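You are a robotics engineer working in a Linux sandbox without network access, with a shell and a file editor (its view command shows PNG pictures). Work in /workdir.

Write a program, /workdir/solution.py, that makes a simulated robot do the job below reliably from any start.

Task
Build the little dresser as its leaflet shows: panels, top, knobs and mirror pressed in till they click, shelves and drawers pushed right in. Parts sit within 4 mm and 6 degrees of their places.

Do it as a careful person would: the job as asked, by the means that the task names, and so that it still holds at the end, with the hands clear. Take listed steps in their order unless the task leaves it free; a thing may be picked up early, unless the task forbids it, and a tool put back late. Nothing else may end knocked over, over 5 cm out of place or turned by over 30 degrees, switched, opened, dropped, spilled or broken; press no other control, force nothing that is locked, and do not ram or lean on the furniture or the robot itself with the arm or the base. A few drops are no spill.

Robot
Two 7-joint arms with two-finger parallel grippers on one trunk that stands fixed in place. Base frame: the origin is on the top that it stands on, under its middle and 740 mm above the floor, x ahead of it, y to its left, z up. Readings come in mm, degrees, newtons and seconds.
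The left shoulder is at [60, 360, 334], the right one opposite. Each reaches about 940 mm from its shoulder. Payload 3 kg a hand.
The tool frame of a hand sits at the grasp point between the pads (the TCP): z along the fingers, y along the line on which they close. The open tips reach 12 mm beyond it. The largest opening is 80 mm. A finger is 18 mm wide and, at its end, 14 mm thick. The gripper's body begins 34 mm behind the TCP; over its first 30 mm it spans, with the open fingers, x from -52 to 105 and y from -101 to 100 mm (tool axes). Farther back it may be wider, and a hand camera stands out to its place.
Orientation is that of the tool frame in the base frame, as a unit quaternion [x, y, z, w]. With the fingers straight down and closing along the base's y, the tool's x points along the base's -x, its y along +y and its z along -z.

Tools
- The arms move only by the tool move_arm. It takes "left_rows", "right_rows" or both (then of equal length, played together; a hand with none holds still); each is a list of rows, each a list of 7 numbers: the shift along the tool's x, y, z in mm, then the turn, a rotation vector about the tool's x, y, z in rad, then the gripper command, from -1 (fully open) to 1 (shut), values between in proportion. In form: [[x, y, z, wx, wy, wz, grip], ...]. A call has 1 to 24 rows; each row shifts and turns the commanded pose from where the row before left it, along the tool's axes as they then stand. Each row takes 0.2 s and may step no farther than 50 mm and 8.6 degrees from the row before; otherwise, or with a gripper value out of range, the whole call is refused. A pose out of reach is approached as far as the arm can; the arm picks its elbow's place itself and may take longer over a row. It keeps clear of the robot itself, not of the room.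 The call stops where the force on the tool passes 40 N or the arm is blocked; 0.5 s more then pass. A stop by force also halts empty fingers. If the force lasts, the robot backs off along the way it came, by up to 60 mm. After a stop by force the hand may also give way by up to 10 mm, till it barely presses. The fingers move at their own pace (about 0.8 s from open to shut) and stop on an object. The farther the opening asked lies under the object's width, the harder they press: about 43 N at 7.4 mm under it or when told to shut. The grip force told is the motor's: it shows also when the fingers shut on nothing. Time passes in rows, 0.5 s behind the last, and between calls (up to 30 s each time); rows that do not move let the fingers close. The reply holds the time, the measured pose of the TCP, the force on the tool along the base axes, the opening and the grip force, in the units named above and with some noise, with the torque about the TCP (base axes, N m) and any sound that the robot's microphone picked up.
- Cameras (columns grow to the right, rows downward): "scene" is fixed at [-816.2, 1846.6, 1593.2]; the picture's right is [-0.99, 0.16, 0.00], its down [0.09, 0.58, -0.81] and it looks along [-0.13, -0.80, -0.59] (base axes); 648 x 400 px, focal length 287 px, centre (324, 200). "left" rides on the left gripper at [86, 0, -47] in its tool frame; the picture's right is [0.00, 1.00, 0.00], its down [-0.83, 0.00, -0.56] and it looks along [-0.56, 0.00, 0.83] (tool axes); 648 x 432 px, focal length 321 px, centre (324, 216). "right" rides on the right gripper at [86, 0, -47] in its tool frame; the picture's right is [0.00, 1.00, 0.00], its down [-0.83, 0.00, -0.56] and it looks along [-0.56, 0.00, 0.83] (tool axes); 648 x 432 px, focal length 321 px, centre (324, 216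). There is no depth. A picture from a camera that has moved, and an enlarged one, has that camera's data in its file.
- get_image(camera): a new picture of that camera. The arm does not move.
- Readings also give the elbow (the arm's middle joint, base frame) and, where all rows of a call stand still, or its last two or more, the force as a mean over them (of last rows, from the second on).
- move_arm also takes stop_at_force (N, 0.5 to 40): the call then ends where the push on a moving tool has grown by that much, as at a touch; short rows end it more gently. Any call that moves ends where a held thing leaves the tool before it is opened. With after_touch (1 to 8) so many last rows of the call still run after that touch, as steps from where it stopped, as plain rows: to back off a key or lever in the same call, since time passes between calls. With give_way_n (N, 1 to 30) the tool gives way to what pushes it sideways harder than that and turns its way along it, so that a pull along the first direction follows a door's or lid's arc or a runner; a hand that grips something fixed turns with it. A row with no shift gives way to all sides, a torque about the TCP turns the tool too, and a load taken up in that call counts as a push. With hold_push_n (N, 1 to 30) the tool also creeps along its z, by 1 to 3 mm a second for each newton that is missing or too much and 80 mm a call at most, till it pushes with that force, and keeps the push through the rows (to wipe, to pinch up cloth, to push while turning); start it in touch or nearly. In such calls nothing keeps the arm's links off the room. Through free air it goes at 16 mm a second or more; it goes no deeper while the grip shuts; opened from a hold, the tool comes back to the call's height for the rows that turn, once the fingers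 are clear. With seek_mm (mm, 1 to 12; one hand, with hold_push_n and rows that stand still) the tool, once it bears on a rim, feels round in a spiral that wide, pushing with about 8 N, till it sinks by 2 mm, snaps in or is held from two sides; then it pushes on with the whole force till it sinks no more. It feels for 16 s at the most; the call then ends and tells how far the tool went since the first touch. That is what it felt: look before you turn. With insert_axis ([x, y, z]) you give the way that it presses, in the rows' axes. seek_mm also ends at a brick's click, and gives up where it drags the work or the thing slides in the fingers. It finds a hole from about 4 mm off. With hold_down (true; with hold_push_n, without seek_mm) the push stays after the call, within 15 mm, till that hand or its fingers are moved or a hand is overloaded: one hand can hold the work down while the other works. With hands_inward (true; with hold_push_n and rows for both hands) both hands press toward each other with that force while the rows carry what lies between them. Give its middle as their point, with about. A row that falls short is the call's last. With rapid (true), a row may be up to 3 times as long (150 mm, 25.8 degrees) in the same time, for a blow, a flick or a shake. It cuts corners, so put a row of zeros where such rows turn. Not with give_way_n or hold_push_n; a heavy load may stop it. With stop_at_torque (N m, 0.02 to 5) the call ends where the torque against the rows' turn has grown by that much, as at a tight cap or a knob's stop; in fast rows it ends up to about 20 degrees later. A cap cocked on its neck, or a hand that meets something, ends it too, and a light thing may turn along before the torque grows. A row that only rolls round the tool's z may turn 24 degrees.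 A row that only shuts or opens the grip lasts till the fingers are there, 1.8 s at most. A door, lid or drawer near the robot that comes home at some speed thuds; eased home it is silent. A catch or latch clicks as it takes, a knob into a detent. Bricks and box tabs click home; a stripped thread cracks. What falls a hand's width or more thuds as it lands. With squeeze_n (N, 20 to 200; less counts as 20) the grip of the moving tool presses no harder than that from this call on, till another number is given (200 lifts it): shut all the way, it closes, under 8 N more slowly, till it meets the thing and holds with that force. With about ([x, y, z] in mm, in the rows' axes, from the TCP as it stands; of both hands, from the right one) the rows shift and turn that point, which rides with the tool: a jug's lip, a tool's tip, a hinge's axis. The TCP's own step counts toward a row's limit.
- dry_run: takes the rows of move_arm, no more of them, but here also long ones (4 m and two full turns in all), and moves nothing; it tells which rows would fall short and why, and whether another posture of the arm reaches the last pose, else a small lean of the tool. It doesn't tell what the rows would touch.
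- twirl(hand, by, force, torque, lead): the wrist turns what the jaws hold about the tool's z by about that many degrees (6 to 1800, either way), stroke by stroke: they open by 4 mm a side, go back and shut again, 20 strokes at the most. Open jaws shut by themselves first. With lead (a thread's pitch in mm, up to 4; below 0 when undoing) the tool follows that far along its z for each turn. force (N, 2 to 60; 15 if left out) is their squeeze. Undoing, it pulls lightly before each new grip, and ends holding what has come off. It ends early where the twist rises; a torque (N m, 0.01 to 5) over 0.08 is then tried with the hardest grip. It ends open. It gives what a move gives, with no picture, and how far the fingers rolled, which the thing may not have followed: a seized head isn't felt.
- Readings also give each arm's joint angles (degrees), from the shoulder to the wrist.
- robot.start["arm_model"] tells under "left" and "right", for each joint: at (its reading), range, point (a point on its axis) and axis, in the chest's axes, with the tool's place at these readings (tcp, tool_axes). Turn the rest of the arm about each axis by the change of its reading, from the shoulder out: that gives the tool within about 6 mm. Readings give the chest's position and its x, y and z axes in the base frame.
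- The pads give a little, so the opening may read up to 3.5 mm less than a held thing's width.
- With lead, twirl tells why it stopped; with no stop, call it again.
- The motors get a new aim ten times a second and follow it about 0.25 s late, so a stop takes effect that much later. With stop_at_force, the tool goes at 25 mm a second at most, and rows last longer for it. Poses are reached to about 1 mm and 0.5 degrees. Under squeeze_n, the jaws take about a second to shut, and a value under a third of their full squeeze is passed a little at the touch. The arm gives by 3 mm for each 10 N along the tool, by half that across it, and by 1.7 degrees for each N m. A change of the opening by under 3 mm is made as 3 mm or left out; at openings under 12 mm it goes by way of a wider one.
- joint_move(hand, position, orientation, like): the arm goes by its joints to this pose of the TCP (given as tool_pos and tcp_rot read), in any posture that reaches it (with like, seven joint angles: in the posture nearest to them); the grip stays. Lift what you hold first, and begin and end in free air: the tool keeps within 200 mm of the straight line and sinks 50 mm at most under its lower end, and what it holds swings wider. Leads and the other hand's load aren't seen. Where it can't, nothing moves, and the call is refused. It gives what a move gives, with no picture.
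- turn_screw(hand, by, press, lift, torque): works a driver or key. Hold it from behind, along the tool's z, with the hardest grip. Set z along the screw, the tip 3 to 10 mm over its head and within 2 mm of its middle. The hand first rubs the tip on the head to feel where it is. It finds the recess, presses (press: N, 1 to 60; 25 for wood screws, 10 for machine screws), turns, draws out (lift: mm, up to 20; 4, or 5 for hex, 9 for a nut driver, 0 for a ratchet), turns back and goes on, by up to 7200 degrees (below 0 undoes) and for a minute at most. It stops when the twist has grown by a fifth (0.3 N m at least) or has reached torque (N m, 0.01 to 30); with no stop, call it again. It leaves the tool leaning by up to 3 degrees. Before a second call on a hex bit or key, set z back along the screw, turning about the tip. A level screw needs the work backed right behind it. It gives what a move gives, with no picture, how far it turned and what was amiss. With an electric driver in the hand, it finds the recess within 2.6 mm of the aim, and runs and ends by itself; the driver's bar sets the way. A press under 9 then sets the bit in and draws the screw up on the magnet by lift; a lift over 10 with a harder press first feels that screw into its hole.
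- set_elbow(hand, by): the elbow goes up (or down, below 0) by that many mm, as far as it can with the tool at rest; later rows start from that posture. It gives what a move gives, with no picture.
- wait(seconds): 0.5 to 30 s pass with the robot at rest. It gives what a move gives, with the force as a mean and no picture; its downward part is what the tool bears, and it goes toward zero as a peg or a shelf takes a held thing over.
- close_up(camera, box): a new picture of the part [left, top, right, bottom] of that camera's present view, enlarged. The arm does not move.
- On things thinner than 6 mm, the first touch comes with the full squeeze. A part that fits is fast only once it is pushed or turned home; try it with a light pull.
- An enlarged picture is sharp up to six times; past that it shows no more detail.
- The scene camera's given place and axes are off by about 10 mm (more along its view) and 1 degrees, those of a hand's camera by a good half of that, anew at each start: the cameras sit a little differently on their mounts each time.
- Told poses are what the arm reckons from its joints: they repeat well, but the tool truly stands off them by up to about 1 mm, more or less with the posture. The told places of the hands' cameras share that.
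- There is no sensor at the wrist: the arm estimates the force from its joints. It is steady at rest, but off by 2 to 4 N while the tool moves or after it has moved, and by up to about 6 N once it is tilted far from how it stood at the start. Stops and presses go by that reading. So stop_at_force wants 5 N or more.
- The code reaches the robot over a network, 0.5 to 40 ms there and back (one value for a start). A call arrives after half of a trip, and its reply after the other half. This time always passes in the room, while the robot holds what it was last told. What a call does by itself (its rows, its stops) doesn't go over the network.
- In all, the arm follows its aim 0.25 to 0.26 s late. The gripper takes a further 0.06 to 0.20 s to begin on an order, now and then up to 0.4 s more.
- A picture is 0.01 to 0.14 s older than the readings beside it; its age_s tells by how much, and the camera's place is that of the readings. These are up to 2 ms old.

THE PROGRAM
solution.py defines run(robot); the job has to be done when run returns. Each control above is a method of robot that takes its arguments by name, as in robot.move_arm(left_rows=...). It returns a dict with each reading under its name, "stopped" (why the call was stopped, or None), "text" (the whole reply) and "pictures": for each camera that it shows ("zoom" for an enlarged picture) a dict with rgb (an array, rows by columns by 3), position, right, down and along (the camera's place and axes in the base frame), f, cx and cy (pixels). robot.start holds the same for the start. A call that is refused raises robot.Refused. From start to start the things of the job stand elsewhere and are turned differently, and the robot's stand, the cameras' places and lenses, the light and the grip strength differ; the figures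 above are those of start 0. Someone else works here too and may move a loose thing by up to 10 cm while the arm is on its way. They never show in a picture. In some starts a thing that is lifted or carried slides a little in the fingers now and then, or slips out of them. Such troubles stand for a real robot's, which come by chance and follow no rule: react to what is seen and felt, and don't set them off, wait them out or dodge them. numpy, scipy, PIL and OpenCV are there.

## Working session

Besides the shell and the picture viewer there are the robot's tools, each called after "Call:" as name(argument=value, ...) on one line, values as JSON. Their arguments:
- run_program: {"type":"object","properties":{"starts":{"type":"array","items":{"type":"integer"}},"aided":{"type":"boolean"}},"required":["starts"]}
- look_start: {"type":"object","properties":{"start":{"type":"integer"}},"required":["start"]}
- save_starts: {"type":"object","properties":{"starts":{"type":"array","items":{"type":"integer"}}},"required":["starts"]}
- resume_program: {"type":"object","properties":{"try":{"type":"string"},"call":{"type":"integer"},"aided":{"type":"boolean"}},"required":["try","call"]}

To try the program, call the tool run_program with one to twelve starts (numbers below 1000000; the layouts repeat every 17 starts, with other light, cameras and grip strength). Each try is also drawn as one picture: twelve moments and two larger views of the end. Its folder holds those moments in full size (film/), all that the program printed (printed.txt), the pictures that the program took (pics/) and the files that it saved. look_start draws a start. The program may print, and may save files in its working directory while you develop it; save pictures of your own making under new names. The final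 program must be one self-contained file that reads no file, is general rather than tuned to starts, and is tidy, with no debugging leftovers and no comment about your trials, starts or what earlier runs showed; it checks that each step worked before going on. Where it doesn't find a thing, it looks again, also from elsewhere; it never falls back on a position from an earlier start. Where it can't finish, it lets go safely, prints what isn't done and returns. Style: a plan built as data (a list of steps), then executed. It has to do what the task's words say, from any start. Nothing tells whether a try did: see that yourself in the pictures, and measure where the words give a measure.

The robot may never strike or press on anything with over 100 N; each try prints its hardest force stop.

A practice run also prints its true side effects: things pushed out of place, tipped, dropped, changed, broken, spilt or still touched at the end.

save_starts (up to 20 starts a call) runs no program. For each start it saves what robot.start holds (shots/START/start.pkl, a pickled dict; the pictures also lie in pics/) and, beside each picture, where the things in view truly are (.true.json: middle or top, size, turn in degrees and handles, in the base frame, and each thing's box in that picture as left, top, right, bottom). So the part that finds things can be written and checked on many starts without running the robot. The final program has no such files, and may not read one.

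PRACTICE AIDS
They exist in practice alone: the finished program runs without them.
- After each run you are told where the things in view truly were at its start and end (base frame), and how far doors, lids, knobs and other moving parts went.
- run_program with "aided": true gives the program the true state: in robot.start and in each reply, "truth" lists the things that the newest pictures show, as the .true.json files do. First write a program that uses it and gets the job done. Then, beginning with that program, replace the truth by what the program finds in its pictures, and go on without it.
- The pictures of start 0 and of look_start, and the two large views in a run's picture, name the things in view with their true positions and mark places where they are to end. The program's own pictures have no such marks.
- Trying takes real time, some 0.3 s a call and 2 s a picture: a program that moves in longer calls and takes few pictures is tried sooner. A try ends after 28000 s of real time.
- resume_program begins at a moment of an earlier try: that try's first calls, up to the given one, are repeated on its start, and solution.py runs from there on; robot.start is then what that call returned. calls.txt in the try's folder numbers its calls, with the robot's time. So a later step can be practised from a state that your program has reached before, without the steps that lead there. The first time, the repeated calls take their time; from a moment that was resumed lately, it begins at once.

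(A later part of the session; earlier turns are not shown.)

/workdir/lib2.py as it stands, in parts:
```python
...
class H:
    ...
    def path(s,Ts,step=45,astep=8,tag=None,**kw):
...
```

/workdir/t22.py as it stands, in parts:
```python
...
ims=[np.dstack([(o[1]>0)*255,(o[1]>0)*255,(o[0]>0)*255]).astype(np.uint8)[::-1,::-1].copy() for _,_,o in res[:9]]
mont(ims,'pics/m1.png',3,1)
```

Call:
run_program(starts=[210,211,212,213,214,215,216,217,218,219,220,221])

```text
start 210: the program ran to its end; ended at 1148 s after 919 calls; force stops 0; side effects: none; picture: runs/104_start210/film.png
truly, at the start (base frame, mm): dresser plinth middle [295.0, 139.0, 9.0], turned -120.0 degrees; slide-in shelf middle [495.0, 375.0, 49.0], turned -1.0 degrees; slide-in shelf middle [494.0, 334.0, 49.0], turned -1.0 degrees; little drawer middle [425.0, -14.0, 19.0], turned -180.0 degrees; little drawer middle [256.0, -163.0, 19.0], turned 174.0 degrees; back panel middle [497.0, 498.0, 80.0], turned -1.0 degrees; side panel middle [497.0, 457.0, 80.0], turned -91.0 degrees; side panel middle [496.0, 416.0, 80.0], turned -91.0 degrees; dresser top middle [265.0, 412.0, 14.0], turned 26.0 degrees; round mirror middle [494.0, 293.0, 57.0], turned -1.0 degrees; dresser leaflet middle [626.0, 31.0, 133.0], turned -90.0 degrees; dish divider middle [265.0, 595.0, 35.0], turned -180.0 degrees; panel block middle [495.0, 396.0, 10.0], turned -91.0 degrees; dish divider middle [265.0, 635.0, 35.0], turned -180.0 degrees; dish divider middle [265.0, 675.0, 35.0], turned -180.0 degrees; divider block middle [265.0, 655.0, 9.0], turned -90.0 degrees
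truly, at the end (base frame, mm): dresser plinth middle [418.0, 119.0, 9.0], turned 90.0 degrees; slide-in shelf middle [421.0, 119.0, 58.0], turned -90.0 degrees; slide-in shelf middle [421.0, 119.0, 100.0], turned -90.0 degrees; little drawer middle [426.0, 119.0, 121.0], turned 89.0 degrees; little drawer middle [426.0, 119.0, 79.0], turned 90.0 degrees; little drawer middle [425.0, 119.0, 37.0], turned 90.0 degrees; back panel middle [374.0, 119.0, 79.0], turned 90.0 degrees; side panel middle [421.0, 60.0, 79.0], turned 90.0 degrees; side panel middle [421.0, 178.0, 79.0], turned 89.0 degrees; dresser top middle [418.0, 119.0, 154.0], turned 90.0 degrees; drawer knob middle [474.0, 118.0, 121.0], turned 86.0 degrees; drawer knob middle [473.0, 119.0, 79.0], turned -90.0 degrees; drawer knob middle [473.0, 119.0, 37.0], turned 105.0 degrees; round mirror middle [394.0, 119.0, 206.0], turned -90.0 degrees
press knob 2 in: the knob is not where it was
The dresser is built.

start 211: the program ran to its end; ended at 1243 s after 976 calls; force stops 0; side effects: none; picture: runs/104_start211/film.png
truly, at the start (base frame, mm): dresser plinth middle [238.0, 113.0, 9.0], turned 44.0 degrees; slide-in shelf middle [441.0, 237.0, 49.0], turned -3.0 degrees; slide-in shelf middle [439.0, 196.0, 49.0], turned -3.0 degrees; little drawer middle [420.0, -116.0, 19.0], turned -178.0 degrees; little drawer middle [228.0, -253.0, 19.0], turned 167.0 degrees; back panel middle [447.0, 360.0, 80.0], turned -3.0 degrees; side panel middle [445.0, 319.0, 80.0], turned -93.0 degrees; side panel middle [443.0, 278.0, 80.0], turned -93.0 degrees; dresser top middle [233.0, 328.0, 14.0], turned -71.0 degrees; drawer knob middle [477.0, -292.0, 8.0], turned -1.0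 degrees; round mirror middle [438.0, 155.0, 57.0], turned -3.0 degrees; dresser leaflet middle [646.0, -77.0, 133.0], turned -91.0 degrees; panel block middle [442.0, 257.0, 10.0], turned -93.0 degrees; dish divider middle [265.0, 495.0, 35.0], turned -180.0 degrees; dish divider middle [265.0, 535.0, 35.0], turned -180.0 degrees; dish divider middle [265.0, 575.0, 35.0], turned -180.0 degrees
truly, at the end (base frame, mm): dresser plinth middle [371.0, 44.0, 9.0], turned 75.0 degrees; little drawer middle [378.0, 42.0, 79.0], turned 75.0 degrees; little drawer middle [378.0, 42.0, 121.0], turned 74.0 degrees; little drawer middle [378.0, 42.0, 37.0], turned 75.0 degrees; back panel middle [328.0, 56.0, 79.0], turned -105.0 degrees; side panel middle [389.0, 100.0, 79.0], turned -105.0 degrees; side panel middle [358.0, -13.0, 79.0], turned 74.0 degrees; dresser top middle [371.0, 44.0, 154.0], turned 75.0 degrees; drawer knob middle [424.0, 29.0, 37.0], turned -105.0 degrees; drawer knob middle [424.0, 29.0, 79.0], turned -106.0 degrees; drawer knob middle [424.0, 29.0, 121.0], turned -106.0 degrees; round mirror middle [348.0, 51.0, 206.0], turned -105.0 degrees
press the top on: the right arm does not get there
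press the top on: the right arm does not get there
The dresser is built.

start 212: the program ran to its end; ended at 1320 s after 1065 calls; force stops 0; side effects: none; picture: runs/104_start212/film.png
truly, at the start (base frame, mm): dresser plinth middle [373.0, 94.0, 9.0], turned 28.0 degrees; slide-in shelf middle [465.0, 300.0, 49.0], turned 15.0 degrees; slide-in shelf middle [476.0, 260.0, 49.0], turned 15.0 degrees; little drawer middle [436.0, -121.0, 19.0], turned 177.0 degrees; little drawer middle [229.0, -240.0, 19.0], turned -157.0 degrees; back panel middle [434.0, 419.0, 80.0], turned 15.0 degrees; side panel middle [445.0, 379.0, 80.0], turned -75.0 degrees; side panel middle [455.0, 340.0, 80.0], turned -75.0 degrees; dresser top middle [262.0, 284.0, 14.0], turned -22.0 degrees; drawer knob middle [475.0, -296.0, 8.0], turned 108.0 degrees; round mirror middle [486.0, 221.0, 57.0], turned 15.0 degrees; panel block middle [460.0, 320.0, 10.0], turned -75.0 degrees; dresser leaflet middle [628.0, -66.0, 133.0], turned -89.0 degrees; dish divider middle [265.0, 495.0, 35.0], turned -180.0 degrees; knob block middle [430.0, -230.0, 9.0], turned -90.0 degrees; dish divider middle [265.0, 535.0, 35.0], turned -180.0 degrees
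truly, at the end (base frame, mm): dresser plinth middle [439.0, 79.0, 9.0], turned 90.0 degrees; little drawer middle [447.0, 79.0, 121.0], turned 90.0 degrees; little drawer middle [447.0, 79.0, 79.0], turned 90.0 degrees; little drawer middle [447.0, 80.0, 37.0], turned 90.0 degrees; back panel middle [395.0, 79.0, 79.0], turned 90.0 degrees; side panel middle [442.0, 138.0, 79.0], turned 90.0 degrees; side panel middle [442.0, 20.0, 79.0], turned -90.0 degrees; dresser top middle [439.0, 79.0, 154.0], turned 90.0 degrees; drawer knob middle [495.0, 80.0, 37.0], turned -90.0 degrees; drawer knob middle [495.0, 79.0, 79.0], turned -90.0 degrees; drawer knob middle [495.0, 79.0, 121.0], turned -90.0 degrees; round mirror middle [415.0, 79.0, 206.0], turned -89.0 degrees
push drawer 3 in: the drawer is not where it was
The dresser is built.

start 213: the program ran to its end; ended at 1293 s after 1049 calls; force stops 0; side effects: none; picture: runs/104_start213/film.png
truly, at the start (base frame, mm): dresser plinth middle [247.0, 50.0, 9.0], turned -59.0 degrees; slide-in shelf middle [490.0, 270.0, 49.0], turned 6.0 degrees; slide-in shelf middle [494.0, 229.0, 49.0], turned 6.0 degrees; little drawer middle [263.0, -113.0, 19.0], turned 166.0 degrees; little drawer middle [415.0, -60.0, 19.0], turned 176.0 degrees; little drawer middle [238.0, -267.0, 19.0], turned 175.0 degrees; back panel middle [478.0, 393.0, 80.0], turned 6.0 degrees; side panel middle [482.0, 352.0, 80.0], turned -84.0 degrees; side panel middle [486.0, 311.0, 80.0], turned -84.0 degrees; dresser top middle [305.0, 320.0, 14.0], turned -27.0 degrees; drawer knob middle [390.0, -308.0, 8.0], turned -2.0 degrees; drawer knob middle [481.0, -201.0, 8.0], turned 120.0 degrees; round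 mirror middle [498.0, 189.0, 57.0], turned 6.0 degrees; dresser leaflet middle [627.0, -95.0, 133.0], turned -88.0 degrees; panel block middle [488.0, 291.0, 10.0], turned -84.0 degrees; dish divider middle [265.0, 495.0, 35.0], turned -180.0 degrees
truly, at the end (base frame, mm): dresser plinth middle [359.0, 81.0, 9.0], turned 90.0 degrees; little drawer middle [367.0, 82.0, 79.0], turned 90.0 degrees; little drawer middle [367.0, 82.0, 121.0], turned 90.0 degrees; little drawer middle [367.0, 81.0, 37.0], turned 90.0 degrees; back panel middle [315.0, 81.0, 79.0], turned 90.0 degrees; side panel middle [362.0, 140.0, 79.0], turned 90.0 degrees; side panel middle [362.0, 22.0, 79.0], turned -90.0 degrees; dresser top middle [359.0, 81.0, 154.0], turned 90.0 degrees; drawer knob middle [414.0, 81.0, 37.0], turned -90.0 degrees; drawer knob middle [415.0, 82.0, 121.0], turned -90.0 degrees; drawer knob middle [414.0, 82.0, 79.0], turned 90.0 degrees; round mirror middle [335.0, 81.0, 206.0], turned -90.0 degrees
press knob 2 in: no grip gets the knob to its place
The dresser is built.

start 214: the program ran to its end; ended at 1487 s after 1165 calls; force stops 0; side effects: none; picture: runs/104_start214/film.png
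truly, at the start (base frame, mm): dresser plinth middle [393.0, 31.0, 9.0], turned -24.0 degrees; slide-in shelf middle [493.0, 295.0, 49.0], turned -6.0 degrees; slide-in shelf middle [488.0, 254.0, 49.0], turned -6.0 degrees; little drawer middle [194.0, -7.0, 19.0], turned -171.0 degrees; little drawer middle [411.0, -113.0, 19.0], turned -179.0 degrees; little drawer middle [199.0, -208.0, 19.0], turned 149.0 degrees; back panel middle [506.0, 417.0, 80.0], turned -6.0 degrees; side panel middle [502.0, 377.0, 80.0], turned -96.0 degrees; side panel middle [497.0, 336.0, 80.0], turned -96.0 degrees; dresser top middle [305.0, 214.0, 14.0], turned 17.0 degrees; round mirror middle [484.0, 214.0, 57.0], turned -6.0 degrees; dresser leaflet middle [623.0, -62.0, 133.0], turned -92.0 degrees; panel block middle [495.0, 316.0, 10.0], turned -96.0 degrees; dish divider middle [265.0, 495.0, 35.0], turned -180.0 degrees; dish divider middle [265.0, 535.0, 35.0], turned -180.0 degrees; dish divider middle [265.0, 575.0, 35.0], turned -180.0 degrees
truly, at the end (base frame, mm): dresser plinth middle [408.0, 78.0, 9.0], turned 89.0 degrees; little drawer middle [416.0, 78.0, 121.0], turned 89.0 degrees; little drawer middle [416.0, 77.0, 79.0], turned 89.0 degrees; little drawer middle [416.0, 77.0, 37.0], turned 89.0 degrees; back panel middle [364.0, 78.0, 79.0], turned 89.0 degrees; side panel middle [411.0, 19.0, 79.0], turned 90.0 degrees; side panel middle [412.0, 137.0, 79.0], turned 89.0 degrees; dresser top middle [408.0, 78.0, 154.0], turned 89.0 degrees; drawer knob middle [464.0, 77.0, 79.0], turned -91.0 degrees; drawer knob middle [464.0, 77.0, 37.0], turned -91.0 degrees; drawer knob middle [464.0, 78.0, 121.0], turned -91.0 degrees; round mirror middle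 [384.0, 78.0, 206.0], turned -91.0 degrees
press the left side in: the left arm was stopped on its way
press the left side in: the side is not where it was
stand the dresser where there is room: the plinth is not where it was
lay the dresser on its back: the plinth is not where it was
The dresser is built.

start 215: the program ran to its end; ended at 1452 s after 1145 calls; force stops 0; side effects: none; picture: runs/104_start215/film.png
truly, at the start (base frame, mm): dresser plinth middle [425.0, 92.0, 9.0], turned 173.0 degrees; slide-in shelf middle [492.0, 293.0, 49.0], turned 10.0 degrees; slide-in shelf middle [499.0, 253.0, 49.0], turned 10.0 degrees; little drawer middle [166.0, 7.0, 19.0], turned -178.0 degrees; little drawer middle [441.0, -81.0, 19.0], turned 173.0 degrees; little drawer middle [184.0, -165.0, 19.0], turned -152.0 degrees; back panel middle [470.0, 414.0, 80.0], turned 10.0 degrees; side panel middle [477.0, 374.0, 80.0], turned -80.0 degrees; side panel middle [484.0, 334.0, 80.0], turned -80.0 degrees; dresser top middle [209.0, 195.0, 14.0], turned -72.0 degrees; round mirror middle [506.0, 213.0, 57.0], turned 10.0 degrees; dresser leaflet middle [644.0, -65.0, 133.0], turned -90.0 degrees; panel block middle [488.0, 314.0, 10.0], turned -80.0 degrees; knob block middle [430.0, -230.0, 9.0], turned -90.0 degrees; dish divider middle [265.0, 495.0, 35.0], turned -180.0 degrees; dish divider middle [265.0, 535.0, 35.0], turned -180.0 degrees
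truly, at the end (base frame, mm): dresser plinth middle [468.0, 76.0, 54.0], turned 89.0 degrees; slide-in shelf middle [377.0, 78.0, 57.0], turned -91.0 degrees; slide-in shelf middle [418.0, 77.0, 57.0], turned -91.0 degrees; little drawer middle [356.0, 77.0, 62.0], turned 89.0 degrees; little drawer middle [437.0, 76.0, 62.0], turned 89.0 degrees; little drawer middle [397.0, 77.0, 62.0], turned 89.0 degrees; back panel middle [398.0, 77.0, 10.0], turned -91.0 degrees; side panel middle [399.0, 136.0, 57.0], turned 89.0 degrees; side panel middle [397.0, 18.0, 57.0], turned 89.0 degrees; dresser top middle [322.0, 78.0, 54.0], turned 89.0 degrees; drawer knob middle [388.0, -298.0, 8.0], turned -7.0 degrees; drawer knob middle [487.0, -76.0, 8.0], turned -45.0 degrees; round mirror middle [506.0, 213.0, 57.0], turned 10.0 degrees
push drawer 2 in: the left arm was stopped on its way
push drawer 2 in: the drawer is not where it was
press knob 2 in: the knob is not where it was
press knob 2 in: the knob is nowhere to be seen
press knob 2 in: the knob is nowhere to be seen
press knob 2 in: the knob is nowhere to be seen
press knob 2 in: the knob is nowhere to be seen
press knob 2 in: the knob is nowhere to be seen
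Not done: press knob 2 in; press knob 3 in; stand the dresser up; see that the drawers have stayed in; press the mirror in; see that the drawers are still in; stand clear

start 216: the program ran to its end; ended at 1269 s after 1055 calls; force stops 0; side effects: none; picture: runs/104_start216/film.png
truly, at the start (base frame, mm): dresser plinth middle [308.0, 28.0, 9.0], turned -176.0 degrees; slide-in shelf middle [561.0, 278.0, 49.0], turned 10.0 degrees; slide-in shelf middle [568.0, 238.0, 49.0], turned 10.0 degrees; little drawer middle [265.0, -123.0, 19.0], turned 177.0 degrees; little drawer middle [444.0, -106.0, 19.0], turned 180.0 degrees; little drawer middle [220.0, -247.0, 19.0], turned -165.0 degrees; back panel middle [541.0, 400.0, 80.0], turned 10.0 degrees; side panel middle [548.0, 359.0, 80.0], turned -80.0 degrees; side panel middle [555.0, 319.0, 80.0], turned -80.0 degrees; dresser top middle [290.0, 281.0, 14.0], turned 31.0 degrees; round mirror middle [575.0, 198.0, 57.0], turned 10.0 degrees; dresser leaflet middle [631.0, -103.0, 133.0], turned -89.0 degrees; panel block middle [558.0, 299.0, 10.0], turned -80.0 degrees; dish divider middle [265.0, 495.0, 35.0], turned -180.0 degrees; knob block middle [424.0, -223.0, 9.0], turned -87.0 degrees; dish divider middle [265.0, 535.0, 35.0], turned -180.0 degrees
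truly, at the end (base frame, mm): dresser plinth middle [378.0, 100.0, 9.0], turned 90.0 degrees; little drawer middle [386.0, 100.0, 37.0], turned 91.0 degrees; little drawer middle [386.0, 101.0, 79.0], turned 91.0 degrees; little drawer middle [386.0, 100.0, 121.0], turned 91.0 degrees; back panel middle [334.0, 99.0, 79.0], turned -90.0 degrees; side panel middle [382.0, 41.0, 79.0], turned 90.0 degrees; dresser top middle [378.0, 100.0, 154.0], turned 91.0 degrees; drawer knob middle [434.0, 100.0, 37.0], turned -90.0 degrees; drawer knob middle [434.0, 101.0, 79.0], turned 91.0 degrees; drawer knob middle [434.0, 100.0, 121.0], turned -90.0 degrees; round mirror middle [354.0, 99.0, 206.0], turned 91.0 degrees
press knob 3 in: the knob is not where it was
The dresser is built.

start 217: the program ran to its end; ended at 1391 s after 1165 calls; force stops 0; side effects: none; picture: runs/104_start217/film.png
truly, at the start (base frame, mm): dresser plinth middle [427.0, 76.0, 9.0], turned -165.0 degrees; slide-in shelf middle [403.0, 280.0, 49.0], turned -14.0 degrees; slide-in shelf middle [394.0, 240.0, 49.0], turned -14.0 degrees; little drawer middle [250.0, -77.0, 19.0], turned 153.0 degrees; little drawer middle [421.0, -67.0, 19.0], turned 173.0 degrees; little drawer middle [181.0, -214.0, 19.0], turned -179.0 degrees; back panel middle [432.0, 399.0, 80.0], turned -14.0 degrees; side panel middle [422.0, 359.0, 80.0], turned -104.0 degrees; side panel middle [413.0, 320.0, 80.0], turned -104.0 degrees; dresser top middle [164.0, 99.0, 14.0], turned 44.0 degrees; drawer knob middle [377.0, -309.0, 8.0], turned -33.0 degrees; drawer knob middle [410.0, -189.0, 8.0], turned -166.0 degrees; round mirror middle [384.0, 200.0, 57.0], turned -14.0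 degrees; dresser leaflet middle [644.0, -65.0, 133.0], turned -90.0 degrees; panel block middle [408.0, 300.0, 10.0], turned -104.0 degrees; knob block middle [424.0, -221.0, 9.0], turned -88.0 degrees
truly, at the end (base frame, mm): dresser plinth middle [405.0, 79.0, 54.0], turned 91.0 degrees; little drawer middle [376.0, 80.0, 62.0], turned 90.0 degrees; little drawer middle [293.0, 77.0, 62.0], turned 91.0 degrees; little drawer middle [335.0, 79.0, 62.0], turned 90.0 degrees; side panel middle [336.0, 19.0, 57.0], turned -89.0 degrees; dresser top middle [260.0, 78.0, 54.0], turned 91.0 degrees; drawer knob middle [335.0, 79.0, 109.0], turned 12.0 degrees; drawer knob middle [376.0, 80.0, 109.0], turned 11.0 degrees; round mirror middle [384.0, 200.0, 57.0], turned -14.0 degrees
press knob 3 in: the left arm was stopped on its way
press knob 3 in: the knob is not where it was
press knob 3 in: the knob is nowhere to be seen
press knob 3 in: the knob is nowhere to be seen
press knob 3 in: the knob is nowhere to be seen
press knob 3 in: the knob is nowhere to be seen
press knob 3 in: the knob is nowhere to be seen
Not done: press knob 3 in; stand the dresser up; see that the drawers have stayed in; press the mirror in; see that the drawers are still in; stand clear

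start 218: the program ran to its end; ended at 1632 s after 1238 calls; force stops 0; side effects: none; picture: runs/104_start218/film.png
truly, at the start (base frame, mm): dresser plinth middle [397.0, 52.0, 9.0], turned 29.0 degrees; slide-in shelf middle [413.0, 264.0, 49.0], turned 0.0 degrees; slide-in shelf middle [413.0, 223.0, 49.0], turned 0.0 degrees; little drawer middle [214.0, -21.0, 19.0], turned -168.0 degrees; little drawer middle [436.0, -129.0, 19.0], turned -169.0 degrees; little drawer middle [262.0, -183.0, 19.0], turned 176.0 degrees; back panel middle [412.0, 387.0, 80.0], turned 0.0 degrees; side panel middle [412.0, 346.0, 80.0], turned -90.0 degrees; side panel middle [412.0, 305.0, 80.0], turned -90.0 degrees; dresser top middle [128.0, 184.0, 14.0], turned -25.0 degrees; drawer knob middle [521.0, -315.0, 8.0], turned -98.0 degrees; round mirror middle [413.0, 182.0, 57.0], turned 0.0 degrees; dresser leaflet middle [640.0, -5.0, 133.0], turned -89.0 degrees; panel block middle [412.0, 285.0, 10.0], turned -90.0 degrees; knob block middle [444.0, -241.0, 9.0], turned -101.0 degrees; dish divider middle [265.0, 495.0, 35.0], turned -180.0 degrees
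truly, at the end (base frame, mm): dresser plinth middle [401.0, 40.0, 9.0], turned -30.0 degrees; slide-in shelf middle [400.0, 37.0, 58.0], turned -30.0 degrees; slide-in shelf middle [399.0, 38.0, 100.0], turned -30.0 degrees; little drawer middle [396.0, 33.0, 121.0], turned -30.0 degrees; little drawer middle [397.0, 33.0, 37.0], turned -30.0 degrees; little drawer middle [396.0, 34.0, 79.0], turned -30.0 degrees; side panel middle [450.0, 8.0, 79.0], turned 150.0 degrees; side panel middle [348.0, 67.0, 79.0], turned -30.0 degrees; dresser top middle [401.0, 40.0, 154.0], turned -30.0 degrees; drawer knob middle [372.0, -8.0, 79.0], turned -30.0 degrees; drawer knob middle [372.0, -8.0, 121.0], turned 150.0 degrees; drawer knob middle [373.0, -8.0, 37.0], turned 150.0 degrees; round mirror middle [413.0, 61.0, 206.0], turned 149.0 degrees
press the top on: the top is not between the fingers
press the top on: the top is not where it was
press the top on: no grip gets the top to its place
press the top on: no grip gets the top to its place
press the top on: the right hand did not get where it should
press the top on: the top is not where it was
push drawer 1 in: the right hand did not get where it should
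push drawer 1 in: the drawer is not where it was
press the mirror in: no grip gets the mirror to its place
The dresser is built.

start 219: the program ran to its end; ended at 1259 s after 1029 calls; force stops 0; side effects: none; picture: runs/104_start219/film.png
truly, at the start (base frame, mm): dresser plinth middle [283.0, 78.0, 9.0], turned -69.0 degrees; slide-in shelf middle [555.0, 281.0, 49.0], turned 16.0 degrees; slide-in shelf middle [566.0, 241.0, 49.0], turned 16.0 degrees; little drawer middle [190.0, -70.0, 19.0], turned -176.0 degrees; little drawer middle [383.0, -80.0, 19.0], turned -171.0 degrees; little drawer middle [240.0, -213.0, 19.0], turned -173.0 degrees; back panel middle [522.0, 399.0, 80.0], turned 16.0 degrees; side panel middle [533.0, 359.0, 80.0], turned -74.0 degrees; side panel middle [544.0, 320.0, 80.0], turned -74.0 degrees; dresser top middle [336.0, 258.0, 14.0], turned 11.0 degrees; round mirror middle [577.0, 202.0, 57.0], turned 16.0 degrees; dresser leaflet middle [624.0, -64.0, 133.0], turned -89.0 degrees; panel block middle [550.0, 300.0, 10.0], turned -74.0 degrees; knob block middle [420.0, -227.0, 9.0], turned -94.0 degrees; dish divider middle [265.0, 495.0, 35.0], turned -180.0 degrees; dish divider middle [265.0, 535.0, 35.0], turned -180.0 degrees
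truly, at the end (base frame, mm): dresser plinth middle [356.0, 98.0, 9.0], turned 90.0 degrees; little drawer middle [364.0, 98.0, 121.0], turned 90.0 degrees; little drawer middle [364.0, 99.0, 37.0], turned 90.0 degrees; little drawer middle [364.0, 99.0, 79.0], turned 90.0 degrees; back panel middle [312.0, 98.0, 79.0], turned 90.0 degrees; side panel middle [359.0, 39.0, 79.0], turned 91.0 degrees; dresser top middle [356.0, 98.0, 154.0], turned 90.0 degrees; drawer knob middle [412.0, 99.0, 79.0], turned -90.0 degrees; drawer knob middle [412.0, 99.0, 121.0], turned -90.0 degrees; drawer knob middle [412.0, 99.0, 37.0], turned 90.0 degrees; round mirror middle [332.0, 98.0, 206.0], turned 90.0 degrees
The dresser is built.

start 220: the program ran to its end; ended at 1452 s after 1133 calls; force stops 0; side effects: none; picture: runs/104_start220/film.png
truly, at the start (base frame, mm): dresser plinth middle [398.0, 364.0, 9.0], turned 48.0 degrees; slide-in shelf middle [520.0, 578.0, 49.0], turned 9.0 degrees; slide-in shelf middle [527.0, 538.0, 49.0], turned 9.0 degrees; little drawer middle [196.0, 232.0, 19.0], turned -145.0 degrees; little drawer middle [354.0, 188.0, 19.0], turned 177.0 degrees; back panel middle [500.0, 700.0, 80.0], turned 9.0 degrees; side panel middle [507.0, 659.0, 80.0], turned -81.0 degrees; side panel middle [513.0, 619.0, 80.0], turned -81.0 degrees; dresser top middle [219.0, 574.0, 14.0], turned -9.0 degrees; dish divider middle [265.0, 795.0, 35.0], turned -180.0 degrees; brush cup middle [155.0, 807.0, 23.0], turned -90.0 degrees; dish divider middle [265.0, 835.0, 35.0], turned -180.0 degrees; dresser leaflet middle [627.0, 229.0, 133.0], turned -87.0 degrees; dish divider middle [265.0, 875.0, 35.0], turned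 -180.0 degrees; brush cup middle [80.0, 807.0, 23.0], turned -90.0 degrees; divider block middle [265.0, 855.0, 9.0], turned -90.0 degrees
truly, at the end (base frame, mm): dresser plinth middle [244.0, 661.0, 9.0], turned -119.0 degrees; little drawer middle [237.0, 665.0, 79.0], turned -119.0 degrees; little drawer middle [238.0, 666.0, 121.0], turned -119.0 degrees; little drawer middle [237.0, 665.0, 37.0], turned -119.0 degrees; side panel middle [213.0, 611.0, 79.0], turned 61.0 degrees; side panel middle [270.0, 715.0, 79.0], turned 61.0 degrees; dresser top middle [244.0, 661.0, 154.0], turned -119.0 degrees; drawer knob middle [195.0, 688.0, 79.0], turned 61.0 degrees; drawer knob middle [196.0, 689.0, 37.0], turned 61.0 degrees; drawer knob middle [196.0, 689.0, 121.0], turned 61.0 degrees; round mirror middle [265.0, 650.0, 206.0], turned 61.0 degrees
stand the dresser where there is room: the left hand did not get where it should
stand the dresser where there is room: the plinth is not where it was
press knob 3 in: the left arm was stopped on its way
press knob 3 in: the knob is not where it was
The dresser is built.

start 221: the program ran to its end; ended at 1195 s after 993 calls; force stops 0; side effects: none; picture: runs/104_start221/film.png
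truly, at the start (base frame, mm): dresser plinth middle [429.0, 23.0, 9.0], turned 161.0 degrees; slide-in shelf middle [532.0, 281.0, 49.0], turned 1.0 degrees; slide-in shelf middle [533.0, 240.0, 49.0], turned 1.0 degrees; little drawer middle [262.0, -89.0, 19.0], turned 180.0 degrees; little drawer middle [414.0, -116.0, 19.0], turned -180.0 degrees; back panel middle [531.0, 404.0, 80.0], turned 1.0 degrees; side panel middle [531.0, 363.0, 80.0], turned -89.0 degrees; side panel middle [532.0, 322.0, 80.0], turned -89.0 degrees; dresser top middle [257.0, 295.0, 14.0], turned 28.0 degrees; round mirror middle [534.0, 199.0, 57.0], turned 1.0 degrees; panel block middle [532.0, 302.0, 10.0], turned -89.0 degrees; dresser leaflet middle [646.0, -58.0, 133.0], turned -90.0 degrees; knob block middle [425.0, -219.0, 9.0], turned -72.0 degrees; dish divider middle [265.0, 495.0, 35.0], turned -180.0 degrees; dish divider middle [265.0, 535.0, 35.0], turned -180.0 degrees; dish divider middle [265.0, 575.0, 35.0], turned -180.0 degrees
truly, at the end (base frame, mm): dresser plinth middle [412.0, 41.0, 9.0], turned 74.0 degrees; little drawer middle [420.0, 39.0, 79.0], turned 74.0 degrees; little drawer middle [420.0, 39.0, 37.0], turned 74.0 degrees; little drawer middle [421.0, 38.0, 121.0], turned 74.0 degrees; back panel middle [370.0, 53.0, 79.0], turned -105.0 degrees; side panel middle [399.0, -17.0, 79.0], turned -105.0 degrees; side panel middle [431.0, 97.0, 79.0], turned 74.0 degrees; dresser top middle [412.0, 41.0, 154.0], turned 75.0 degrees; drawer knob middle [466.0, 26.0, 79.0], turned -106.0 degrees; drawer knob middle [466.0, 26.0, 37.0], turned -106.0 degrees; drawer knob middle [467.0, 26.0, 121.0], turned 74.0 degrees; round mirror middle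 [389.0, 47.0, 206.0], turned -105.0 degrees
The dresser is built.
```

```bash
cd /workdir; ls runs/104_start215 runs/104_start217; ls runs/104_start215/pics | tail -n 100 | grep png | tr '\n' ' '; echo; ls runs/104_start217/pics | tail -n 100 | grep png | tr '\n' ' '; echo; sed -n 1,172p src/see.py
```

```text
runs/104_start215:
calls.txt
film
film.png
pics
printed.txt
solution.py

runs/104_start217:
calls.txt
film
film.png
pics
printed.txt
solution.py
552_zoom.png 561_zoom.png 575_zoom.png 585_zoom.png 593_zoom.png 614_right.png 623_zoom.png 626_zoom.png 631_zoom.png 639_zoom.png 655_zoom.png 665_zoom.png 673_zoom.png 688_zoom.png 694_zoom.png 702_zoom.png 717_zoom.png 718_left.png 720_left.png 738_zoom.png 745_zoom.png 752_zoom.png 767_right.png 775_zoom.png 787_zoom.png 801_zoom.png 811_zoom.png 823_zoom.png 837_zoom.png 838_right.png 840_right.png 858_zoom.png 866_zoom.png 872_zoom.png 883_zoom.png 884_zoom.png 886_zoom.png 904_zoom.png 911_zoom.png 921_zoom.png 945_zoom.png 954_zoom.png 955_zoom.png 959_zoom.png 963_zoom.png 967_zoom.png 973_zoom.png 980_zoom.png 987_zoom.png 996_zoom.png 
489_zoom.png 495_zoom.png 515_zoom.png 522_zoom.png 530_zoom.png 540_zoom.png 541_left.png 543_left.png 562_zoom.png 570_zoom.png 582_zoom.png 600_zoom.png 610_zoom.png 618_zoom.png 634_zoom.png 635_left.png 637_left.png 663_zoom.png 670_zoom.png 675_zoom.png 691_zoom.png 702_zoom.png 712_zoom.png 724_zoom.png 733_zoom.png 743_zoom.png 753_zoom.png 754_right.png 756_right.png 775_zoom.png 783_zoom.png 789_zoom.png 807_zoom.png 819_zoom.png 835_left.png 836_zoom.png 838_zoom.png 862_zoom.png 869_zoom.png 879_zoom.png 904_zoom.png 910_zoom.png 925_left.png 926_zoom.png 928_zoom.png 952_zoom.png 959_zoom.png 969_zoom.png 992_zoom.png 999_zoom.png 


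# ---------------------------------------------------------------- finding things by their colour

def chroma(rgb):
    """Logarithms of red over green, of blue over green, and of green."""
    r, g, b = np.moveaxis(np.log(cv2.GaussianBlur(np.asarray(rgb, np.float32), (0, 0), 0.7) + 4), -1, 0)
    return np.dstack([r - g, b - g, g])


def table_tint(views):
    """The chroma of the table's wood, which fills most of these views."""
    c = np.vstack([chroma(view.rgb)[::4, ::4].reshape(-1, 3) for view in views])
    c = c[(c[:, 0] - c[:, 1] > 0.25) & (c[:, 1] < -0.1) & (c[:, 2] > 3.8)]
    return np.median(c, 0)


def colours(view):
    """How much each pixel is of each colour (0 to 1), judged against the table's wood. Where that glares, it is redder than it shows."""
    red, blue, light = np.moveaxis(chroma(view.rgb) - view.tint, -1, 0)
    warm = red + 0.5 * blue
    over = lambda value, level, soft: np.clip(0.5 + (value - level) / soft, 0, 1).astype(np.float32)
    pale, cold = over(blue - 0.1 * light, 0.12, 0.06), over(blue - warm, 0.42, 0.1)
    glare = cv2.blur(view.rgb[..., 0], (3, 3)) > 243
    return {"wood": over(-np.abs(warm * ~(glare & (warm < 0))), -0.05, 0.03) * (1 - pale) * over(blue, -0.17, 0.06),
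            "brown": over(warm, 0.055, 0.04) * over(-warm, -0.24, 0.1) * over(-blue, -0.24, 0.08) * over(blue, -0.2, 0.1),
            "white": pale * (1 - cold) * over(-np.abs(warm + 0.01), -0.07, 0.04) * over(light, -0.7, 0.3),
            "grey": pale,
            "blue": cold,
            "pink": over(warm, 0.24, 0.1) * over(blue, 0.15, 0.1),
            "gold": over(-blue, 0.16, 0.1) * over(-warm, -0.08, 0.06)}


def silhouettes(view, bodies, border):
    """The pixels that the bodies cover, with a border (mm) round them."""
    mask = np.zeros(view.rgb.shape[:2], np.uint8)
    for shape, T in bodies:
        for box in shape.boxes:
            corners = apply(T, list(itertools.product(*(box + [[-border], [border]]).T)))
            if apply(inv(view.T), corners)[:, 2].max() > 20:
                cv2.fillConvexPoly(mask, cv2.convexHull(view.project(corners).clip(-9000, 9000).astype(np.int32)), 1)
    return mask > 0


class Chart:
    """The table from above, in square cells, as several views show it. The bodies known pass for bare table."""

    def __init__(self, views, low, high, cell, known=()):
        self.views, self.cell = views, cell
        self.x, self.y = np.meshgrid(*[np.arange(a, b, cell) for a, b in zip(low, high)], indexing="ij")
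        self.steep = np.array([(1 + ((self.x - x) ** 2 + (self.y - y) ** 2) / z ** 2) ** -6 for x, y, z in (v.T[:3, 3] for v in views)])
        self.colours = [colours(view) for view in views]
        for view, shares in zip(views, self.colours):
            explained, blind = silhouettes(view, known, 4), silhouettes(view, view.blinds, 3)
            for name, share in shares.items():
                share[explained], share[blind] = 0.7 * (name == "wood"), np.nan

    def layer(self, names, z):
        """For each view, how much the cells at height z show of these colours; not a number where it does not see them."""
        layers = []
        for view, shares in zip(self.views, self.colours):
            pixels = view.project(np.dstack([self.x, self.y, np.full(self.x.shape, z)])).astype(np.float32)
            share = sum(shares[name] for name in names.split()).clip(0, 1)
            layers.append(cv2.remap(share, pixels, None, cv2.INTER_LINEAR, borderValue=float("nan")))
        return np.array(layers)

    def vote(self, layers):
        """The mean of the views, the steep ones counting most; a half where none sees."""
        weights = np.where(np.isnan(layers), 0, self.steep)
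        return ((weights * np.nan_to_num(layers)).sum(0) + 0.001) / (weights.sum(0) + 0.002)

    def footprints(self, names, heights):
        """From 1 where the column over a cell has these colours to -1 where it has not."""
        return 2 * np.min([self.vote(self.layer(names, z)) for z in heights], 0).astype(np.float32) - 1

    def match(self, patterns, yaws, count):
        """The best places (score, pose) for patterns: each colours, heights, and rectangles (x span, y span, sign) drawn in order."""
        patterns = [(self.footprints(names, heights), boxes) for names, heights, boxes in patterns]
        reach = int(max(np.hypot(np.abs(x).max(), np.abs(y).max()) for _, boxes in patterns for x, y, _ in boxes) / self.cell) + 1
        u, v = self.cell * np.mgrid[-reach:reach + 1, -reach:reach + 1]
        best, turned = np.full(self.x.shape, -1.0), np.zeros(self.x.shape)
        for yaw in yaws:
            c, s = np.cos(np.radians(yaw)), np.sin(np.radians(yaw))
            score = 0
            for chart, boxes in patterns:
                kernel = np.zeros(u.shape, np.float32)
                for (x0, x1), (y0, y1), weight in boxes:
                    kernel[(c * u + s * v >= x0) & (c * u + s * v < x1) & (c * v - s * u >= y0) & (c * v - s * u < y1)] = weight
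                for part in (kernel > 0, kernel < 0):
                    kernel[part] /= np.abs(kernel[part]).sum()
                score = score + cv2.filter2D(chart, -1, kernel / np.abs(kernel).sum(), borderType=cv2.BORDER_CONSTANT) / len(patterns)
            turned[score > best] = yaw
            best = np.maximum(best, score)
        peaks = np.argwhere(best == ndimage.maximum_filter(best, reach + 1))
        peaks = sorted(map(tuple, peaks), key=lambda k: -best[k])[:count]
        return [(best[k], shift(self.x[k], self.y[k]) @ turn("z", turned[k])) for k in peaks]


def patch(x, y, rim=12.0):
    """The pattern of a rectangle with something else round it."""
    return [((x[0] - rim, x[1] + rim), (y[0] - rim, y[1] + rim), -1), (x, y, 1)]


# ---------------------------------------------------------------- finding a part in any attitude

def strays(view, alike):
    """How much each pixel has the colours in alike, and the pixels that the bodies listed there for their colour do not explain."""
    shares = colours(view)
    stray = sum(shares[name] * ~silhouettes(view, bodies + view.blinds, 4) for name, bodies in alike.items()) > 0.5
    return sum(shares[name] for name in alike).clip(0, 1), cv2.morphologyEx(stray.astype(np.uint8), cv2.MORPH_OPEN, np.ones((3, 3)))


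def sight(view, pixel, bodies):
    """The ends of the last stretch of a pixel's line of sight, before it meets the table or one of the bodies."""
    heights = np.arange(0, 200, 10)
    floor = heights[hidden(view.T[:3, 3], np.array([view.meets(pixel, z + 25) for z in heights]), bodies).argmin()]
    return np.array([view.meets(pixel, floor + z) for z in (0, 130)])


def patches(view, alike, others, radius, is_clutter, place):
    """Lines of sight to where stray pixels off the clutter fill some of a disc of this radius; first those near a place."""
    stray, size = strays(view, alike)[1].astype(np.float32), radius * view.f / view.T[2, 3]
    pixels = np.argwhere(stray)
    stray[tuple(pixels[is_clutter(view.meets(pixels[:, ::-1], 10))].T)] = 0
    share = cv2.GaussianBlur(stray, (0, 0), 0.5 * size)
    peaks = np.argwhere((share == ndimage.maximum_filter(share, int(2 * size))) & (share > 0.04))
    peaks = sorted(peaks, key=lambda k: np.linalg.norm(view.meets(k[::-1], 0)[:2] - place) / 700 - min(share[tuple(k)], 0.25))
    return [sight(view, k[::-1], others) for k in peaks]


def guesses(shape, views, alike, others, ends, chains=10):
    """Poses, between two points or so, in which a shape lies on pixels of its colours and covers the stray ones."""
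    rng, middle, half = np.random.default_rng(0), shape.middle, shape.half
    points = rng.permutation(shape.skin(half.max() / 4) - middle)[:60]
    clues = []
    for view in views:
        share, stray = strays(view, alike)
        share = cv2.GaussianBlur(np.maximum(share, 0.4 * silhouettes(view, others + view.blinds, 0)).astype(np.float32), (0, 0), 2)
        pixels = rng.permutation(np.argwhere(stray)[:, ::-1])[:60]
        rays = np.c_[(pixels - view.centre) / view.f, np.ones(len(pixels))] @ view.T[:3, :3].T
        clues.append((view, np.pad(share, 1, constant_values=0.3), rays))

    def merit(Ts):
        world = carried(Ts, points)
        total = np.minimum(world[..., 2].min(1) + 1, 0) / 20
        for view, share, rays in clues:
            u, v = np.moveaxis(np.clip(view.project(world) + 1.5, 0, view.size + 1).astype(int), -1, 0)
            eye, along = (view.T[:3, 3] - Ts[:, :3, 3])[:, None] @ Ts[:, :3, :3], rays @ Ts[:, :3, :3] + 1e-9
            t0, t1 = (-half - 1 - eye) / along, (half + 1 - eye) / along
            total += (share[v, u].mean(1) + (np.minimum(t0, t1).max(2) < np.maximum(t0, t1).min(2)).sum(1) / max(len(rays), 1)) / len(clues)
        return total

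    def scattered(Ts, size):
        steps = size * rng.normal(size=(len(Ts), 6)) * rng.uniform(size=(len(Ts), 6))
        Ts = Ts.copy()
        Ts[:, :3, 3] += steps[:, :3] * (half.max() / 2 + 8)
        Ts[:, :3, :3] = Ts[:, :3, :3] @ Rot.from_rotvec(0.8 * steps[:, 3:]).as_matrix()
        return Ts

    found = []
    for _ in range(chains):
        Ts = np.tile(HERE, (500, 1, 1))
        Ts[:, :3, :3], Ts[:, :3, 3] = Rot.from_quat(rng.normal(size=(500, 4))).as_matrix(), rng.permutation(np.linspace(*ends, 500))
        for size in np.geomspace(1, 0.05, 16):
            best = Ts[np.argsort(-merit(Ts))[:8]]
            Ts = np.vstack([best, scattered(np.repeat(best, 25, 0), size)])
        found.append(best[0])
    kept = []
    for T in np.array(found)[np.argsort(-merit(np.array(found)))]:
        if not any(apart(T, other) < 6 and np.abs(np.diag(inv(other) @ T)).min() > 0.99 for other in kept):
            kept.append(T)
    return [T @ flip @ shift(*-middle) for T in kept[:5] for flip in (HERE, turn("x", 180), DOWN, turn("z", 180))]
```

```bash
cd /workdir && cat > sheet.py <<'EOF'
import sys,glob,os,cv2,numpy as np
run,lo,hi,cols,sc=sys.argv[1],int(sys.argv[2]),int(sys.argv[3]),int(sys.argv[4]),float(sys.argv[5])
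fs=sorted((int(os.path.basename(f).split('_')[0]),f) for f in glob.glob(f'runs/{run}/pics/*.png'))
fs=[(n,f) for n,f in fs if lo<=n<=hi]; print([n for n,f in fs])
W,H=int(648*sc),int(432*sc); ims=[]
for n,f in fs:
    im=cv2.imread(f); k=min(W/im.shape[1],H/im.shape[0]); im=cv2.resize(im,None,fx=k,fy=k,interpolation=cv2.INTER_AREA); t=np.zeros((H,W,3),np.uint8); t[:im.shape[0],:im.shape[1]]=im[:H,:W]
    cv2.putText(t,str(n),(3,14),0,0.5,(0,0,255),2); ims.append(t)
while len(ims)%cols: ims.append(np.zeros((H,W,3),np.uint8))
cv2.imwrite(sys.argv[6] if len(sys.argv)>6 else 'pics/m1.png',np.vstack([np.hstack(ims[i:i+cols]) for i in range(0,len(ims),cols)]))
EOF
python3 sheet.py 104_start215 940 1040 4 0.5 pics/m1.png; python3 sheet.py 104_start217 990 1075 4 0.5 pics/m2.png; sed -n 990,1025p runs/104_start217/calls.txt | tr '\n' ';' | cut -c1-900
```

```text
[945, 954, 955, 959, 963, 967, 973, 980, 987, 996, 1000, 1005, 1006, 1010, 1014, 1018, 1024, 1032, 1038]
[992, 999, 1003, 1007, 1012, 1019, 1025, 1031, 1042, 1047, 1055, 1063, 1068, 1075]
990 1204.7 s move_arm;991 1205.4 s move_arm;992 1205.4 s close_up;993 1207.2 s joint_move;994 1208.7 s joint_move;995 1210.2 s joint_move;996 1211.9 s joint_move;997 1213.5 s joint_move;998 1214.3 s move_arm;999 1215.0 s move_arm;1000 1215.0 s close_up;1001 1216.6 s joint_move;1002 1218.1 s joint_move;1003 1218.8 s move_arm;1004 1219.5 s move_arm;1005 1219.6 s close_up;1006 1221.3 s joint_move;1007 1222.6 s joint_move;1008 1225.0 s joint_move;1009 1227.4 s joint_move;1010 1228.2 s move_arm;1011 1228.9 s move_arm;1012 1228.9 s close_up;1013 1230.3 s joint_move;1014 1231.8 s joint_move;1015 1232.9 s joint_move;1016 1234.1 s joint_move;1017 1234.8 s move_arm;1018 1235.5 s move_arm;1019 1235.5 s close_up;1020 1238.3 s joint_move;1021 1240.6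 s joint_move;1022 1242.1 s move_arm;1023 1242.8 s move_arm;1024 1242.8 s close_up;1025 1245.0 s joint_move;
```

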